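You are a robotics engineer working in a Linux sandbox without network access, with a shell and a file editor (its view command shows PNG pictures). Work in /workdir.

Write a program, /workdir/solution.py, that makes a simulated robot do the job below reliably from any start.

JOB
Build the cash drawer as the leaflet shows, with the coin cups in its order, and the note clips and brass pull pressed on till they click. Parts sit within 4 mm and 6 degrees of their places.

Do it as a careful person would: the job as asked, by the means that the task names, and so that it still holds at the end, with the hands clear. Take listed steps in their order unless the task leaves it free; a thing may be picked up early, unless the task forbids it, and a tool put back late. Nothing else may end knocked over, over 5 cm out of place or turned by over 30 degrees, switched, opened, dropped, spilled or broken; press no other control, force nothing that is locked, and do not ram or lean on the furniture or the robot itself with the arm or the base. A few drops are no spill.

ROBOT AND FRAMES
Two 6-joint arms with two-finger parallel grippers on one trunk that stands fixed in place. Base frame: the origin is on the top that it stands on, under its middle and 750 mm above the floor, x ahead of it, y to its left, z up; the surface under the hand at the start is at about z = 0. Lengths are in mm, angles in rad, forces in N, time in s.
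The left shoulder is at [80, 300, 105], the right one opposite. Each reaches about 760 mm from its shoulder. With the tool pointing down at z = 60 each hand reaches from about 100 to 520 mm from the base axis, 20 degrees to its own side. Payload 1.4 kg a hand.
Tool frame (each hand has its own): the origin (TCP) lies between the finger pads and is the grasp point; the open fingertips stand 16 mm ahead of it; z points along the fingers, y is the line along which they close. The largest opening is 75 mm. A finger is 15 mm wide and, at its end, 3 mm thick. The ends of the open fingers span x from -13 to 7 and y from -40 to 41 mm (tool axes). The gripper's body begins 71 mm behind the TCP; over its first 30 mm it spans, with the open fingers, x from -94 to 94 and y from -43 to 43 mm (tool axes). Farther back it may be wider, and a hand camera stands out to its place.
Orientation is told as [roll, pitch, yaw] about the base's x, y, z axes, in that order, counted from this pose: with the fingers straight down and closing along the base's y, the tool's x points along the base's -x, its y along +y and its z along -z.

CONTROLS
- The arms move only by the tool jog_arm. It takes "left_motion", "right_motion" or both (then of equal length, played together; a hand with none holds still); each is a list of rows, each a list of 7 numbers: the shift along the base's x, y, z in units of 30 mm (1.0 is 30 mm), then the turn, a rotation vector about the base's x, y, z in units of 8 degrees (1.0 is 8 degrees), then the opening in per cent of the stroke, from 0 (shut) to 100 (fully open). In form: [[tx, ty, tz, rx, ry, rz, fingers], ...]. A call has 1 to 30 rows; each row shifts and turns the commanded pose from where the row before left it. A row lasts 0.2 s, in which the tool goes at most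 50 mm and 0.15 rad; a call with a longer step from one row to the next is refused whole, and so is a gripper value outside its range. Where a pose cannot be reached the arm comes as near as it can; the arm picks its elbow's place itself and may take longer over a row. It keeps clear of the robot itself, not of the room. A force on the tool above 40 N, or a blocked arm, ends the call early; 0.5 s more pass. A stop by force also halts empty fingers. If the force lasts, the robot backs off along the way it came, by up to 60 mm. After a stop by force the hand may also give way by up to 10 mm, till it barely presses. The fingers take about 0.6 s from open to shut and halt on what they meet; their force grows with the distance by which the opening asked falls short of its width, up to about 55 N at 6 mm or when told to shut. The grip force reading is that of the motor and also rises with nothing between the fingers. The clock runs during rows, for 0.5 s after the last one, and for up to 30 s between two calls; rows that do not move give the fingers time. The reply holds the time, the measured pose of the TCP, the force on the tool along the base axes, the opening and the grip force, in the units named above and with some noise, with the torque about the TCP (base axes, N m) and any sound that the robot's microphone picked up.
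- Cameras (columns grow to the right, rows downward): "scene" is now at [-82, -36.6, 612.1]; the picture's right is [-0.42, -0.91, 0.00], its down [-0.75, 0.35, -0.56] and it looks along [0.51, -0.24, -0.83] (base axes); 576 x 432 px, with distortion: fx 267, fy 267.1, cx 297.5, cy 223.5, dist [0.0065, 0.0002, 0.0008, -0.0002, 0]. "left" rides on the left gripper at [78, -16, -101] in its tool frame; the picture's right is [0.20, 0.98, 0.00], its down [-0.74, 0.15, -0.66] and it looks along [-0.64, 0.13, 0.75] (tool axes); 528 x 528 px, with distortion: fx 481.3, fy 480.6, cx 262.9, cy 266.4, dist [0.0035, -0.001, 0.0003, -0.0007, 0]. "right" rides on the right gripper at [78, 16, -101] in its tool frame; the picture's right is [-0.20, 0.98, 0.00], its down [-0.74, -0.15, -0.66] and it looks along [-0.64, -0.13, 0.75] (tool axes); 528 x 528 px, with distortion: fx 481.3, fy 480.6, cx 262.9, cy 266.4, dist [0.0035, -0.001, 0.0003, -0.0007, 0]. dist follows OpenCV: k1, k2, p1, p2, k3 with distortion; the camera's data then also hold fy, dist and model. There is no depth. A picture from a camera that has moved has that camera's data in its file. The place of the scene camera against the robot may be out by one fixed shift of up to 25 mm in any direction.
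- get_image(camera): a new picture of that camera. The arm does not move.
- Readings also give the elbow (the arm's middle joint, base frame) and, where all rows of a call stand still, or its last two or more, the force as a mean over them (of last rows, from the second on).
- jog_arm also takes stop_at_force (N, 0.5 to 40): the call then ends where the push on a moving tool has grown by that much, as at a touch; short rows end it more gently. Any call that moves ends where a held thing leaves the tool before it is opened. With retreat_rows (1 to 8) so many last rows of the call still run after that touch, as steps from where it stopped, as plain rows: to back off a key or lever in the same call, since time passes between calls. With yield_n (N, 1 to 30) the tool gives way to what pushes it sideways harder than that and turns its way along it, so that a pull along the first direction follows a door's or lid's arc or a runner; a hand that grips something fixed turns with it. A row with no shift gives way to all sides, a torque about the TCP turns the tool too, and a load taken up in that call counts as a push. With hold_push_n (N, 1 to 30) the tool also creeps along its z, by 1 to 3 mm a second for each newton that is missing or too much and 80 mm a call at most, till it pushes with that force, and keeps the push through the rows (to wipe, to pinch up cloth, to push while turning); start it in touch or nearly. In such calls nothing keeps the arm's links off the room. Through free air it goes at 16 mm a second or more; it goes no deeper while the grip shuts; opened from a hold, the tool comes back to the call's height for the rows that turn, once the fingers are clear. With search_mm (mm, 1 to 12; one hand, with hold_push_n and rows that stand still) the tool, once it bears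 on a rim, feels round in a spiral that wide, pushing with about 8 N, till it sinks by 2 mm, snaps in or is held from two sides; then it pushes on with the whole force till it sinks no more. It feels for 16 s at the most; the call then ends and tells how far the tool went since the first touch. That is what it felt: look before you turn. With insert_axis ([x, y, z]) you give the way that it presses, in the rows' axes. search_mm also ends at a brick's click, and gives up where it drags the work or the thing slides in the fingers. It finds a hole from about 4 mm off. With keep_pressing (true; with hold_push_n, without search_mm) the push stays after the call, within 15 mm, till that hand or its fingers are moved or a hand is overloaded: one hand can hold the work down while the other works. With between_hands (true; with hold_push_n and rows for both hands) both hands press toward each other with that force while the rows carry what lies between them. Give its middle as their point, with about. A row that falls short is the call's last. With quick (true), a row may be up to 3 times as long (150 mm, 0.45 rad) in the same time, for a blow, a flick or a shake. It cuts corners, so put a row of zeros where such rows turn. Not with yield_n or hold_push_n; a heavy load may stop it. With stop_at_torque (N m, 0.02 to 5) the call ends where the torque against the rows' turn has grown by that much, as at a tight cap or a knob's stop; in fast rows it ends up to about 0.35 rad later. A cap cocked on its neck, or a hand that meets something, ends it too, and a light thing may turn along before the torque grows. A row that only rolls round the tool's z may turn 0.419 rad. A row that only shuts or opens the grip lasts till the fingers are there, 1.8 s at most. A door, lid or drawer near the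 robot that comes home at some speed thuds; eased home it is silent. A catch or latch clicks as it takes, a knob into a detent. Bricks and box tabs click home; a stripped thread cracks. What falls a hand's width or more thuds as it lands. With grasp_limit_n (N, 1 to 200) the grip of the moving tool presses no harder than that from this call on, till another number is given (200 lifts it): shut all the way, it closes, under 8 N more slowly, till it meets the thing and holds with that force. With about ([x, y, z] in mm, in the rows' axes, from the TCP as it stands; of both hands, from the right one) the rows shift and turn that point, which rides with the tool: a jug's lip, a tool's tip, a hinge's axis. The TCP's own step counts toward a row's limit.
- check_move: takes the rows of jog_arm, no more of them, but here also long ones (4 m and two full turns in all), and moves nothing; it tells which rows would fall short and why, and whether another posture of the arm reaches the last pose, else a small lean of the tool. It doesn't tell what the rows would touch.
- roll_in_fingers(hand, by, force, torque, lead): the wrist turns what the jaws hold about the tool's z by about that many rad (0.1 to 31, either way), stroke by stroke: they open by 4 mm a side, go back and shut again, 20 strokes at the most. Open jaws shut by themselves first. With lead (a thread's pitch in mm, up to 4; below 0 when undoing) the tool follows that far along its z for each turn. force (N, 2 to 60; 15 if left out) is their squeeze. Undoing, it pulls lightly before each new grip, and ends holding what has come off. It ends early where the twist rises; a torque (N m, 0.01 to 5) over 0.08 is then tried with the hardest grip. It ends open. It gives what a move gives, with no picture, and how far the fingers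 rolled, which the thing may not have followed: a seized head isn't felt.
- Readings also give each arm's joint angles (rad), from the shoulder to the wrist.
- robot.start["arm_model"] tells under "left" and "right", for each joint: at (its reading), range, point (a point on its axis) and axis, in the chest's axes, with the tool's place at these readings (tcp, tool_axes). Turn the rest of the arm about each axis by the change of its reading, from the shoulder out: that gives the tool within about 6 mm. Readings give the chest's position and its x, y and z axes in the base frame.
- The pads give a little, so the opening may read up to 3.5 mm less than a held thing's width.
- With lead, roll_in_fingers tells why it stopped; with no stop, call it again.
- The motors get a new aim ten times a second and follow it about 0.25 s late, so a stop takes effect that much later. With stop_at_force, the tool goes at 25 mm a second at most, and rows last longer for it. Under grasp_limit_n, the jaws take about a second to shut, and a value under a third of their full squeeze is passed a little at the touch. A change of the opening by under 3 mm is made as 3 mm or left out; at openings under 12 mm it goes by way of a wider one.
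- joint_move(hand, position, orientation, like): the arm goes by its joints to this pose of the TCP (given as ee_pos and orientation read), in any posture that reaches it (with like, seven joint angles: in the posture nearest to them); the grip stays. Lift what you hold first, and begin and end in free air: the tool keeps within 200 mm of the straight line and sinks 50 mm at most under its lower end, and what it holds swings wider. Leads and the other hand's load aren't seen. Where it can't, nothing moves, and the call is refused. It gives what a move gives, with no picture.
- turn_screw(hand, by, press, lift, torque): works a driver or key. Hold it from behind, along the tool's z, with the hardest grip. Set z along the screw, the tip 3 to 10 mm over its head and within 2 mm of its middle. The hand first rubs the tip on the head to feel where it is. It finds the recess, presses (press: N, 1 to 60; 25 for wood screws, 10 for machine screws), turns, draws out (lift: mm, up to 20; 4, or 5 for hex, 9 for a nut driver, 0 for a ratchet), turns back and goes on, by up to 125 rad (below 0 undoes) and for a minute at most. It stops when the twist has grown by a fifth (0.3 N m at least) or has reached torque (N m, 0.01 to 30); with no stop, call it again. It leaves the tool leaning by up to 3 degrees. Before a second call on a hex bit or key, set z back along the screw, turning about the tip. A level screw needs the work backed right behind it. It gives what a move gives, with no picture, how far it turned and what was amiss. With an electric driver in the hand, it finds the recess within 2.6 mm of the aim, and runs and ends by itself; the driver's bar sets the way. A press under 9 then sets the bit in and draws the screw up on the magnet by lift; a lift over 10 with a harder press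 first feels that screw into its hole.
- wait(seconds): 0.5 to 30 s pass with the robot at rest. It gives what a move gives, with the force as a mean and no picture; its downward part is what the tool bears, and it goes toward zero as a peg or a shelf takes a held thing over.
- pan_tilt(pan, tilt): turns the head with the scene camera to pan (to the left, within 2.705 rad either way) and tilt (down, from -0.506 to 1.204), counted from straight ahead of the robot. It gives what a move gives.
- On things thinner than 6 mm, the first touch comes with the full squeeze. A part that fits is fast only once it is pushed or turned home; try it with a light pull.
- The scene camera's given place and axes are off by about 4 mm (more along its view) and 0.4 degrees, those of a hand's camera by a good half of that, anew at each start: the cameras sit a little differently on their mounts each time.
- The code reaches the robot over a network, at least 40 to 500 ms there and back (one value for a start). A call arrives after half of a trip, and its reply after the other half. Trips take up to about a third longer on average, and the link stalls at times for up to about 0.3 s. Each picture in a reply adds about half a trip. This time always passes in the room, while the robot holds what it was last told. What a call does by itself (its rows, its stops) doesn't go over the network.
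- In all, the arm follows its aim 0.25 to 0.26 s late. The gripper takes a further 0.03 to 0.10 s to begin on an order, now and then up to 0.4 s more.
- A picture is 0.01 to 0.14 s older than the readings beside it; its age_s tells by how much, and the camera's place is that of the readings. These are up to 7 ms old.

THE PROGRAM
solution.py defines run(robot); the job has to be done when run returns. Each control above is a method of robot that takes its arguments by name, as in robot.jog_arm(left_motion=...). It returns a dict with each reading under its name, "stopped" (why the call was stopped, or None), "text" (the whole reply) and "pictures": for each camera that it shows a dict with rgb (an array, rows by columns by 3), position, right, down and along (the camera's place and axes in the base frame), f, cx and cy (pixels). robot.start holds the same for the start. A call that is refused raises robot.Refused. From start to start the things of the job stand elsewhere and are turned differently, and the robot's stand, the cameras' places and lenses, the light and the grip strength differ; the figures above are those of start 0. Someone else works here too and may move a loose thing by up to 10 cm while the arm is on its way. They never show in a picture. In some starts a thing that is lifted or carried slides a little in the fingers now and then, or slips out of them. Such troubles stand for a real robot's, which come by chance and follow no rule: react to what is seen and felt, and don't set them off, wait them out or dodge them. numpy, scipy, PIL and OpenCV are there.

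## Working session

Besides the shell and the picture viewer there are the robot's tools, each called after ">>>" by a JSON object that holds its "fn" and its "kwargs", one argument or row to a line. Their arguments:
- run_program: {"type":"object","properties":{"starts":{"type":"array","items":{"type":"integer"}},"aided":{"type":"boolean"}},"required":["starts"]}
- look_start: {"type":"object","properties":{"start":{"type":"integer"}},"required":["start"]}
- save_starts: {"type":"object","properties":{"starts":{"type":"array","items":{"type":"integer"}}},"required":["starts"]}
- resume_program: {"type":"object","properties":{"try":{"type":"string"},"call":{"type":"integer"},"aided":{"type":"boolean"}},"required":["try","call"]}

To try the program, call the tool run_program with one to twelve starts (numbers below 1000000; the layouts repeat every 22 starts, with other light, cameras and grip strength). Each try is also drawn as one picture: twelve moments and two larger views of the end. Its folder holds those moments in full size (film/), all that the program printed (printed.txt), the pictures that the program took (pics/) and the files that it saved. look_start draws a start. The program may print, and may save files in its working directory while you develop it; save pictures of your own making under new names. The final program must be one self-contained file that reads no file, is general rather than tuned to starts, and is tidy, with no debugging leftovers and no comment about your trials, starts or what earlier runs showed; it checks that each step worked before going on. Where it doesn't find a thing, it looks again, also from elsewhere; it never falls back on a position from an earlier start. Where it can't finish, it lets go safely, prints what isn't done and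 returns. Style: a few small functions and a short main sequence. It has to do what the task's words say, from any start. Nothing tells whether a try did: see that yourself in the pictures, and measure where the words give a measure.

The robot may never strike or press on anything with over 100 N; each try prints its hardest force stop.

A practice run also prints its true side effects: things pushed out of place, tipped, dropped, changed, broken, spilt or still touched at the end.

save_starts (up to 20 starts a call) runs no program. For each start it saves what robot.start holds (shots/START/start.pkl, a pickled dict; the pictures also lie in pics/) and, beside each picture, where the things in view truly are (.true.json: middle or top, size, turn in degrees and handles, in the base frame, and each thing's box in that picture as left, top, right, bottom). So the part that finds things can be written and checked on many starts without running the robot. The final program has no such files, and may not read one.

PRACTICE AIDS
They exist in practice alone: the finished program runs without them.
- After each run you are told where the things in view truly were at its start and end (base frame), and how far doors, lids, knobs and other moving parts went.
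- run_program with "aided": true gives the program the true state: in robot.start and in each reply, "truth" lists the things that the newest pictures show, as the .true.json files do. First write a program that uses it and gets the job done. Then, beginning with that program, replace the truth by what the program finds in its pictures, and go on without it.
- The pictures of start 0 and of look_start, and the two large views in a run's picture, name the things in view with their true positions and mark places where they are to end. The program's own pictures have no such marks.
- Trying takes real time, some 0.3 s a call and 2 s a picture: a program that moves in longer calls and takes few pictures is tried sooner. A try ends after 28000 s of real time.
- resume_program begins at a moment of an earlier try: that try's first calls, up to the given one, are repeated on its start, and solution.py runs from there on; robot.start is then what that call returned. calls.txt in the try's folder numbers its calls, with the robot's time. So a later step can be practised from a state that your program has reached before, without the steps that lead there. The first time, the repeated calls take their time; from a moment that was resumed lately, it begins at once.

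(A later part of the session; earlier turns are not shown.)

```bash
cd /workdir; ls; ls runs; wc -l src/*.py; cat src/a_geometry.py src/b_parts.py
```

```text
__pycache__
ba.py
build.py
dev.py
ex.py
fake.py
geo.py
kin.py
mont.py
old
ov.py
pics
runs
shots
sol.py
solution.py
src
start0
t1.py
tmp
vis.py
x1.py
x2.py
002_start1
003_start3
004_start3
005_start3
006_start1
007_start0
007_start3
008_start3
009_start3
010_start3
011_start3
  128 src/a_geometry.py
   99 src/b_parts.py
  271 src/c_arm.py
  244 src/d_vision.py
  177 src/e_world.py
   30 src/g_steps.py
  949 total
"""Builds the cash drawer of the leaflet with two arms.

Every thing is a solid model whose edges are matched to the camera pictures. One Kalman filter
holds the places of all things, the cameras and the errors of the arms. Lengths are in mm.
"""
import itertools
from functools import lru_cache
from types import SimpleNamespace

import cv2
import numpy as np
from scipy.spatial import ConvexHull, cKDTree
from scipy.spatial.transform import Rotation


class Trouble(Exception):
    """A step did not work."""


# ---------------------------------------------------------------- poses and solids

def pose(x=0, y=0, z=0, roll=0, pitch=0, yaw=0):
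    """A 4x4 pose from a place and angles in degrees."""
    T = np.eye(4)
    T[:3, :3] = Rotation.from_euler('xyz', [roll, pitch, yaw], degrees=True).as_matrix()
    T[:3, 3] = x, y, z
    return T


def from_twist(twist):
    """Poses from shifts and rotation vectors."""
    twist = np.array(twist, float)
    T = np.broadcast_to(np.eye(4), twist.shape[:-1] + (4, 4)).copy()
    T[..., :3, :3] = Rotation.from_rotvec(twist[..., 3:]).as_matrix()
    T[..., :3, 3] = twist[..., :3]
    return T


def to_twist(T):
    return np.r_[T[:3, 3], Rotation.from_matrix(T[:3, :3]).as_rotvec()]


def inv(T):
    return np.linalg.inv(T)


def apply(T, points):
    return np.asarray(points, float) @ np.swapaxes(T[..., :3, :3], -1, -2) + T[..., None, :3, 3]


def skew(v):
    return np.cross(np.eye(3), v)


def adjoint(T):
    R = T[:3, :3]
    return np.block([[R, skew(T[:3, 3]) @ R], [np.zeros((3, 3)), R]])


def norm(v):
    return np.linalg.norm(v, axis=-1)


def box(x0, x1, y0, y1, z0, z1):
    return np.array(list(itertools.product((x0, x1), (y0, y1), (z0, z1))), float)


def rod(a, b, radius, sides=8):
    a, b = np.array(a, float), np.array(b, float)
    u, v = np.linalg.svd([b - a])[2][1:]
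    turn = np.arange(sides)[:, None] * 2 * np.pi / sides
    ring = radius * (u * np.cos(turn) + v * np.sin(turn))
    return np.r_[a + ring, b + ring]


def mirrored(*solids):
    return [np.array(solid) * [1, side, 1] for solid in solids for side in (1, -1)]


class Shape:
    """A union of convex solids, with flat marks drawn on it."""

    def __init__(self, solids, marks=()):
        self.solids = [np.array(corners, float) for corners in solids]
        self.planes, edges = [], []
        for corners in self.solids:
            planes = ConvexHull(corners).equations
            planes = planes[np.unique(planes.round(3) + 0.0, axis=0, return_index=True)[1]]
            on = (np.abs(corners @ planes[:, :3].T + planes[:, 3]) < 0.02).astype(int)
            self.planes.append(planes)
            edges += list(corners[np.argwhere(np.triu(on @ on.T, 1) >= 2)])
        self.solid_edges = len(edges)
        for mark in marks:
            edges += list(np.stack([mark, np.roll(mark, 1, axis=0)], axis=1))
        self.edges = np.array(edges, float)
        self.corners = np.vstack(self.solids)
        self.middle = (self.corners.min(0) + self.corners.max(0)) / 2
        self.radius = norm(self.corners - self.middle).max()
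        self.skins = {}

    def edge_pieces(self, step):
        """Middles and half-lengths of pieces of the edges, and the edge that each is on."""
        start, run = self.edges[:, 0], self.edges[:, 1] - self.edges[:, 0]
        count = np.maximum(1, np.round(norm(run) / step)).astype(int)
        edge = np.repeat(np.arange(len(count)), count)
        share = (np.concatenate([np.arange(n) for n in count]) + 0.5) / count[edge]
        return start[edge] + run[edge] * share[:, None], (run / count[:, None])[edge] / 2, edge

    def gap(self, points, far=30.0):
        """Distance of points from the shape, negative inside it and at most `far`."""
        gaps = np.full(points.shape[:-1], far)
        near = (np.abs(points - self.middle) < np.ptp(self.corners, axis=0) / 2 + far).all(-1)
        if near.any():
            gaps[near] = np.min([(planes[:, :3] @ points[near].T + planes[:, 3:]).max(0) for planes in self.planes], 0)
        return np.minimum(gaps, far)

    def skin(self, step):
        """Points all over the surface, about a step apart."""
        if step not in self.skins:
            points = [self.corners]
            for corners in self.solids:
                for a, b, c in corners[ConvexHull(corners).simplices]:
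                    n = int(max(norm([a - b, b - c, c - a])) / step * 1.5) + 1
                    i, j = np.nonzero(np.add.outer(np.arange(n + 1), np.arange(n + 1)) <= n)
                    points.append(a + np.outer(i / n, b - a) + np.outer(j / n, c - a))
            points = np.vstack(points)
            self.skins[step] = points[np.unique(np.floor(points / step), axis=0, return_index=True)[1]]
        return self.skins[step]


# ---------------------------------------------------------------- the things of the job
# In each thing's own frame x points to the drawer's back, y to its left and z up.

def case_shape():
    def tail(z, x, neck, wide):
        return [[-103.5, 141 + s * neck, z] for s in (1, -1)] + [[x, 141 + s * wide, z] for s in (1, -1)]
    floor_and_cleats = [box(-103.5, 111.5, -140, 140, 0, 8), box(112.8, 127.8, -69.5, 69.5, 0, 11.5),
                        box(-119.5, -104.5, -69.5, 69.5, 0, 5.4)]
    return Shape(floor_and_cleats + mirrored(
        box(-103.5, 111.5, 140, 147, 0, 60), box(-103.5, -45.8, 135, 140, 8, 60),
        box(-39.2, 86.65, 135, 140, 8, 60), box(99.35, 111.5, 135, 140, 8, 60),
        tail(0, -111.5, 4, 6) + tail(56, -111.5, 4, 6), tail(56, -111.5, 4, 6) + tail(60, -108.4, 2.4, 4.4),
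        box(-68.3, 68.3, 148.1, 163.1, 0, 11.5)))


def back_shape():
    holes = [box(-3.15, 3.15, y - 3.15, y + 3.15, 26, 26)[[0, 2, 6, 4]] for y in (-92, 0, 92)]
    return Shape([box(-2.1, 6, -139, 139, -26, 26), box(-6, -2.1, -42.7, 42.7, -26, 26)]
                 + mirrored(box(-6, -2.1, 49.3, 139, -26, 26)), holes)


def rail_shape():
    return Shape([box(-3, 3, -139, 139, -17, -0.5), box(-3, 3, -42.5, 42.5, -0.5, 17)]
                 + mirrored(box(-3, 3, 49.5, 139, -0.5, 17)))


def divider_shape():
    crest = [[x, y, z] for x, z in ((-28, 11), (96.5, 11), (96.5, 23), (-12, 23)) for y in (-3, 3)]
    return Shape([box(-96.5, -39.55, -3, 3, -23, -5.7), box(-32.45, 96.5, -3, 3, -23, -5.7),
                  box(-96.5, 96.5, -3, 3, -5.7, 11), crest])


def front_shape():
    sockets = [box(9, 9, y - 4.5, y + 4.5, -35, 19)[[0, 1, 3, 2]] for y in (-141, 141)]
    keyhole = rod([-9, 0, 5], [-10, 0, 5], 9, 12)[:12]
    return Shape([box(-9, 9, -158, 158, -35, 30)] + mirrored(box(-9, 9, 25.7, 158, 30, 35)), sockets + [keyhole])


def cup_shape():
    def ring(a, b, cut, z):
        half = np.array([[a, b - cut, z], [a - cut, b, z], [cut - a, b, z], [-a, b - cut, z]])
        return np.r_[half, half * [-1, -1, 1]]
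    rings = [ring(28, 21, 3, 30), ring(26, 19, 2, 30), ring(26.7, 19, 3, 0), ring(24.7, 17, 2, 0)]
    walls = [np.vstack([r[[i - 1, i]] for r in rings]) for i in range(8)]
    return Shape(walls + [box(25, 28, -14.2, 14.2, 30, 54)])


def clip_shape():
    return Shape([box(-7, 7, -12.7, 12.7, 0, 16), box(-2.8, 2.8, -2.8, 2.8, -10, 0),
                  rod([-81, -12.8, -48], [-81, 12.8, -48], 4, 12)]
                 + mirrored(rod([-7, 9, 6.6], [-21, 9, 6.6], 1, 4), rod([-21, 9, 6.6], [-81, 9, -48], 1, 4)))


def pull_shape():
    return Shape([box(-11.6, 11.6, -25, 25, 0, 2.2), box(9.2, 11.6, -25, 25, -16.3, 0),
                  box(-11.6, -9.2, -25, 25, -14.1, 0), box(-24, -9.2, -25, 25, -16.3, -14.1)])


@lru_cache(maxsize=None)
def finger_shape(opening, grow=0.0):
    def section(z, x0, x1, inner, outer):
        return [[x, opening / 2 + y, z] for x in (x0 - grow, x1 + grow) for y in (inner - grow / 4, outer + grow)]
    cuts = [section(15 + grow, -5, 5.6, 0, 2), section(-14.5, -26, 6, 0, 6.6),
            section(-51, -55, 6.3, 2, 21.5), section(-70, -68, 6.3, 2, 24)]
    return Shape(mirrored(*(a + b for a, b in zip(cuts, cuts[1:]))))


def grasps(place, width, tilts, shifts=(0,), cost=0.0):
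    """Grasps that close along the y of `place` and come down its z, tilted about y and shifted along x."""
    return [SimpleNamespace(pose=place @ pose(shift, pitch=tilt) @ pose(yaw=flip) @ TOOL_DOWN, width=width,
                            cost=cost + (tilt / 25) ** 2 + (shift / 25) ** 2)
            for tilt in tilts for shift in shifts for flip in (0, 180)]


def kind(shape, weight=0.0, holds=(), rests=(), colour=None):
    return SimpleNamespace(shape=shape, weight=weight, grasps=holds, rests=rests, colour=colour)


TOOL_DOWN = pose(pitch=180)
LEANS, ALONG = range(-24, 25, 8), (-45, -20, 0, 20, 45)
CASE = kind(case_shape())
RACK = kind(Shape([box(-109, 109, -95, 95, 0, 6)] + mirrored(box(-105, 105, 71, 85, 6, 16))))
HOLDER = kind(Shape([box(-7, 7, -70, 70, 0, 51), box(-58, -42, -134.5, -79.5, 0, 30)]))
BACK = kind(back_shape(), 1.1, grasps(pose(z=12, yaw=90), 12, LEANS, (-20, 0, 20)), [pose(z=26)])
RAIL = kind(rail_shape(), 0.35, grasps(pose(z=6, yaw=90), 6, LEANS, (-20, 0, 20)), [pose(z=17)])
DIVIDER = kind(divider_shape(), 0.3, grasps(pose(12, z=11), 6, LEANS, (-12, 0, 20)), [pose(z=23)])
FRONT = kind(front_shape(), 2.7, grasps(pose(z=16, yaw=90), 18, LEANS, (-15, 0, 15)), [pose(z=35)])
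CUP = kind(cup_shape(), 0.15, grasps(pose(26.5, z=52, yaw=90), 3, LEANS), [pose()])
CLIP = kind(clip_shape(), 0.15, grasps(pose(z=19), 25.4, range(-32, 33, 8)))
PULL = kind(pull_shape(), 0.4, grasps(pose(z=5, yaw=90), 23.2, LEANS), [pose(z=16.3)])

HAND = Shape([box(-94, 94, -43, 43, -101, -71), box(-94, 110, -50, 50, -190, -101)])
PALM = Shape([box(-94, 14, -70, 70, -80, -66)])
MAST = Shape([rod([0, 0, 0], [0, 0, 25], 55), rod([0, 0, 0], [-135, 0, 560], 30)])
SURROUNDINGS = Shape([box(180, 600, 20, 1200, 0, 95), box(260, 600, 20, 1200, 0, 190), box(120, 155, 390, 1200, 0, 44),
                      box(70, 155, 390, 1200, 0, 18),
                      np.r_[box(190, 300, -400, 20, 0, 0), box(280, 300, -400, 20, 320, 320)]])
```

```bash
cd /workdir; cat src/c_arm.py
```

```text
# ---------------------------------------------------------------- the filter

class Filter:
    """Kalman filter over small corrections to all poses and calibrations."""

    SIZE = 240

    def __init__(self):
        self.x, self.cov, self.used = np.zeros(self.SIZE), np.zeros((self.SIZE, self.SIZE)), 0

    def add(self, sigma):
        slots = slice(self.used, self.used + len(sigma))
        self.used = slots.stop
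        self.reset(slots, np.diag(np.square(sigma)))
        return slots

    def reset(self, slots, cov):
        self.x[slots] = self.cov[slots] = self.cov[:, slots] = 0
        self.cov[slots, slots] = cov

    def fade(self, slots, keep, sigma):
        """Lets a passing error forget its past."""
        self.x[slots] *= keep
        self.cov[slots] *= keep
        self.cov[:, slots] *= keep
        self.cov[slots, slots] += np.eye(slots.stop - slots.start) * sigma ** 2 * (1 - keep ** 2)


def spread(sigma, about=np.eye(4)):
    """Covariance of a pose from doubts (mm, degrees) along the axes of a frame that rides on it."""
    A = adjoint(about) * np.r_[sigma[:3], np.radians(sigma[3:])]
    return A @ A.T


class Node:
    """An estimated pose, in the world or on a parent."""

    def __init__(self, kalman):
        self.kalman, self.slots = kalman, kalman.add(np.zeros(6))
        self.base, self.parent = np.eye(4), None

    def put(self, local, cov, parent=None):
        self.base, self.parent = local, parent
        self.kalman.reset(self.slots, cov)
        return self

    def doubt(self, cov):
        self.kalman.cov[self.slots, self.slots] += cov

    @property
    def local(self):
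        return self.base @ from_twist(self.kalman.x[self.slots])

    @property
    def pose(self):
        return self.parent.pose @ self.local if self.parent else self.local

    def jacobian(self):
        J = adjoint(inv(self.local)) @ self.parent.jacobian() if self.parent else np.zeros((6, Filter.SIZE))
        J[:, self.slots] += np.eye(6)
        return J


# ---------------------------------------------------------------- the arms

JOINTS = [0, 1, 3, 4, 5, 6]
STIFFNESS = np.array([80, 80, 80, 10, 10, 10]) * 1000.0
PLAY = 0.0025
ORIGIN = SimpleNamespace(pose=np.eye(4))


def picture_pose(picture):
    u, _, v = np.linalg.svd(np.array([picture[key] for key in ('right', 'down', 'along')], float).T)
    T = pose(*picture['position'])
    T[:3, :3] = u @ v
    return T


class Arm:
    """Kinematics, calibration and motion of one arm. `q` is read, `command` is what was asked."""

    def __init__(self, robot, side, kalman):
        self.robot, self.side, self.kalman = robot, side, kalman
        model, chest = robot.start['arm_model'][side], np.array(robot.start['chest position'])
        self.home, self.limits, axes, points = (np.array(model[key])[JOINTS] for key in ('at', 'range', 'axis', 'point'))
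        self.axes, self.points = axes / norm(axes)[:, None], points + chest
        self.screws = np.zeros((6, 4, 4))
        for screw, axis, point in zip(self.screws, self.axes, self.points):
            screw[:3] = np.c_[skew(axis), np.cross(point, axis)]
        self.tool = pose(*(model['tcp'] + chest))
        self.tool[:3, :3] = Rotation.from_matrix(np.transpose(model['tool_axes'])).as_matrix()
        self.usual = np.array([0, 0.3, 1.5, 1.25, 1.57, 0])
        self.shift, self.offset, self.scale, self.play = (kalman.add(np.zeros(n)) for n in (3, 6, 6, 6))
        self.forget()
        self.friction, self.sense = np.array([5, 12, 12, 11, 11, 10]) / 1000, np.zeros(6)
        self.q, self.load, self.other = self.home, None, None
        self.read(robot.start)
        self.command, self.grip = self.q, self.width / 0.75
        self.mount = inv(self.forward(self.q, raw=True)) @ picture_pose(robot.start['pictures'][side])
        self.camera = Node(kalman).put(self.mount, spread([1.5, 1.5, 2, 0.25, 0.25, 0.25]), self)

    def forget(self):
        """Starts the calibration afresh: the joints may be out by degrees, yet the tool by millimetres only."""
        link = np.eye(21)
        link[:3, 3:9] = -self.rates(self.usual, raw=True)[1][:3]
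        link *= [7, 7, 6, 0.02, 0.02, 0.03, 0.06, 0.05, 0.05, 0.004, 0.012, 0.008, 0.008, 0.004, 0.004] + [PLAY] * 6
        self.kalman.reset(slice(self.shift.start, self.play.stop), link @ link.T)

    def chain(self, q, raw=False):
        """Tool poses, joint axes and points on them; with the calibration unless raw."""
        x = self.kalman.x * (not raw)
        turn = q + x[self.offset] + x[self.play] + x[self.scale] * (q - self.usual) - self.home
        T, axes, points = pose(*x[self.shift]), [], []
        for j, screw in enumerate(self.screws):
            angle = turn[..., j, None, None]
            T = T @ (np.eye(4) + np.sin(angle) * screw + (1 - np.cos(angle)) * (screw @ screw))
            axes.append(T[..., :3, :3] @ self.axes[j])
            points.append(T[..., :3, :3] @ self.points[j] + T[..., :3, 3])
        return T @ self.tool, np.stack(axes, -2), np.stack(points, -2)

    def forward(self, q, raw=False):
        return self.chain(q, raw)[0]

    def rates(self, q, raw=False):
        """Tool poses, and the tool's speed and spin for each joint."""
        T, axes, points = self.chain(q, raw)
        return T, np.concatenate([np.cross(axes, T[..., None, :3, 3] - points), axes], -1).swapaxes(-1, -2)

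    @property
    def pose(self):
        return self.forward(self.q)

    def jacobian(self):
        T, rates = self.rates(self.q)
        J = np.zeros((6, Filter.SIZE))
        J[:3, self.shift] = np.eye(3)
        J[:, self.offset] = J[:, self.play] = rates
        J[:, self.scale] = rates * (self.q - self.usual)
        return np.kron(np.eye(2), T[:3, :3].T) @ J

    def first_guess(self, T):
        q = np.broadcast_to(self.usual, T.shape[:-2] + (6,)).copy()
        wrist = T[..., :3, 3] - 165 * T[..., :3, 2] - self.points[0]
        q[..., 0] = np.arctan2(wrist[..., 1], wrist[..., 0]) * self.axes[0, 2]
        R = inv(self.forward(q)) @ T
        twist = np.arctan2(R[..., 1, 0] - R[..., 0, 1], R[..., 0, 0] + R[..., 1, 1])
        q[..., 5] = twist * (self.axes[5] @ self.tool[:3, 2])
        return q

    def solve(self, T, q=None, margin=0.025, lever=200, raw=False):
        """Joint angles nearest to tool poses, and the miss in mm; a radian counts as `lever` mm."""
        q = self.first_guess(T) if q is None else np.broadcast_to(q, T.shape[:-2] + (6,))
        low, high = self.limits[:, 0] + margin, self.limits[:, 1] - margin
        for _ in range(16):
            now, J = self.rates(q, raw)
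            turn = np.cross(now[..., :3, :3], T[..., :3, :3], axis=-2).sum(-1) / 2
            error = np.concatenate([T[..., :3, 3] - now[..., :3, 3], turn * lever], -1)[..., None]
            J[..., 3:, :] *= lever
            free = np.ones(q.shape, bool)
            for _ in range(2):
                A = (J * free[..., None, :]).swapaxes(-1, -2)
                step = np.linalg.solve(A @ A.swapaxes(-1, -2) + np.eye(6) * lever ** 2 / 400, A @ error)[..., 0]
                free &= ~((q >= high) & (step > 0) | (q <= low) & (step < 0))
            q = np.clip(q + step / np.maximum(1, np.abs(step).max(-1, keepdims=True) / 0.45), low, high)
            if np.abs(step).max() < 1e-4:
                break
        miss = self.forward(q, raw) - T
        return q, np.sqrt((miss[..., :3, 3] ** 2).sum(-1) + (miss[..., :3, :3] ** 2).sum((-1, -2)) * lever ** 2 / 2)

    def read(self, reply):
        told = pose(*reply[self.side + '_ee_pos'], *np.degrees(reply[self.side + '_orientation'])) @ TOOL_DOWN
        q = self.solve(told, np.array(reply[self.side + '_joint angles'])[JOINTS], margin=-0.2, raw=True)[0]
        self.kalman.fade(self.play, np.exp(-np.abs(q - self.q).sum() / 1.2), PLAY)
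        self.q, self.width = q, reply[self.side + '_grip_width']
        self.force = np.array(reply[self.side + '_wrist_force'])

    def send(self, commands, **options):
        """Plays joint commands as rows and returns the replies' text."""
        text = ''
        for first in range(0, len(commands), 30):
            batch = np.clip(commands[first:first + 30], *self.limits.T)
            T = self.forward(np.vstack([self.command, batch]), raw=True)
            turns = Rotation.from_matrix(T[1:, :3, :3] @ T[:-1, :3, :3].swapaxes(1, 2)).as_rotvec(degrees=True)
            rows = np.c_[np.diff(T[:, :3, 3], axis=0) / 30, turns / 8, np.full(len(batch), self.grip)]
            reply = self.robot.jog_arm(**{self.side + '_motion': rows.tolist()}, **options)
            self.read(reply)
            self.other.read(reply)
            self.command, text = batch[-1], text + reply['text']
            if reply['stopped'] or 'fell short' in reply['text']:
                self.command = self.q
                raise Trouble(f'the {self.side} arm was stopped: {reply["stopped"]}')
        return text

    def follow(self, way, speed=40, force=np.zeros(3), still=1):
        """Moves through joint angles, at most `speed` mm a row, leading each joint by its friction."""
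        way = np.vstack([self.q, way])
        way = way[np.r_[True, norm(np.diff(way, axis=0))[:-1] > 0.002, True]]
        way = np.delete(way, -2, 0) if len(way) > 2 and norm(way[-1] - way[-2]) < 0.002 else way
        T = self.forward(way)
        steps = np.diff(way, axis=0)
        rows = np.maximum(norm(np.diff(T[:, :3, 3], axis=0)) / speed, norm(steps) / min(0.1, speed / 300))
        clock = np.r_[0, np.cumsum(rows + 1e-9)]
        count = int(clock[-1]) + 2
        share = np.arange(1, count + 1) / count
        ease = min(1.0, 2.5 / count) / (2 * np.pi)
        times = (share - ease * np.sin(2 * np.pi * share)) * clock[-1]
        path = np.array([np.interp(times, clock, angles) for angles in way.T]).T
        commands, force = [], force + [0, 0, self.load.kind.weight if self.load else 0]
        for q, step in zip(path, steps[np.clip(np.searchsorted(clock, times) - 1, 0, len(steps) - 1)]):
            self.sense = np.sign(step) * (np.ptp(way, axis=0) > 0.002)
            commands.append(q + self.sense * self.friction + self.rates(q)[1][:3].T @ force / STIFFNESS)
        return self.send(self.evened(commands + commands[-1:] * still))

    def glide(self, way):
        """Follows a way through free air, and learns the joints' friction from their lag."""
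        start = self.q
        self.follow(way, 32 if self.load else 44)
        if not self.load:
            lag = np.clip((self.command - self.q) * self.sense, 0, 0.04)
            self.friction = self.friction + 0.15 * (lag - self.friction) * (np.abs(self.q - start) > 0.05)

    def evened(self, commands):
        """Splits steps that are too long for a row."""
        out = [self.command]
        for q in commands:
            shift = norm(np.diff(self.forward(np.array([out[-1], q]), raw=True)[:, :3, 3], axis=0))[0]
            turn = norm(self.rates(q, raw=True)[1][3:] @ (q - out[-1]))
            out += list(np.linspace(out[-1], q, int(max(shift / 45, turn / 0.135)) + 2)[1:])
        return np.array(out[1:])

    def line(self, T, speed=20, **options):
        """Moves the tool straight to a pose, or as near as the joints allow."""
        start = self.pose
        shift, turn = T[:3, 3] - start[:3, 3], to_twist(inv(start) @ T)[3:]
        share = np.linspace(0, 1, int(max(norm(shift) / 12, norm(turn) / 0.1)) + 2)[1:, None]
        poses = start @ from_twist(share * np.r_[0, 0, 0, turn])
        poses[:, :3, 3] += share * shift
        return self.follow(self.solve(poses, self.q, margin=0.012, lever=100)[0], speed, **options)

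    def settle(self, T, within=0.7, tries=4):
        """Nudges the joints till the tool reads as at the pose; true if it does."""
        goal = self.solve(T, self.q, margin=0.012, lever=100)[0]
        for attempt in range(tries + 1):
            error = goal - self.q
            miss = self.rates(self.q)[1] @ error * [1, 1, 1, 120, 120, 120]
            if norm(miss) < within or attempt == tries:
                return norm(miss) < within
            sense = np.where(np.abs(error) > 0.0012, np.sign(error), self.sense)
            lead = self.command - self.q
            lead = np.where(sense == self.sense, lead, lead + (sense - self.sense) * self.friction)
            command = np.where(np.abs(error) > 0.0012, goal + lead, self.command)
            self.sense = sense
            self.send(self.evened([(self.command + command) / 2, command, command]))

    def open(self, width):
        """Sets the opening in mm and waits for the fingers."""
        self.grip = float(np.clip(width / 0.75, 0, 100))
        self.send([self.command] * 5)

    def links(self, q):
        """Shoulder, elbow, the forearm's end and the wrist."""
        return self.chain(q)[2][..., 1:5, :]

    def solids(self):
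        """The arm as it stands, as (node, shape) pairs."""
        joints = self.links(self.q)
        rods = [rod(a - (b - a) * 30 / norm(b - a), b + (b - a) * 30 / norm(b - a), 45) for a, b in zip(joints, joints[1:])]
        foot = rod(self.points[0] * [1, 1, 0], self.points[0] + [0, 0, 80], 55)
        return [(ORIGIN, Shape(rods + [foot])), (self, HAND), (self, finger_shape(round(self.width), 1.5))]
```

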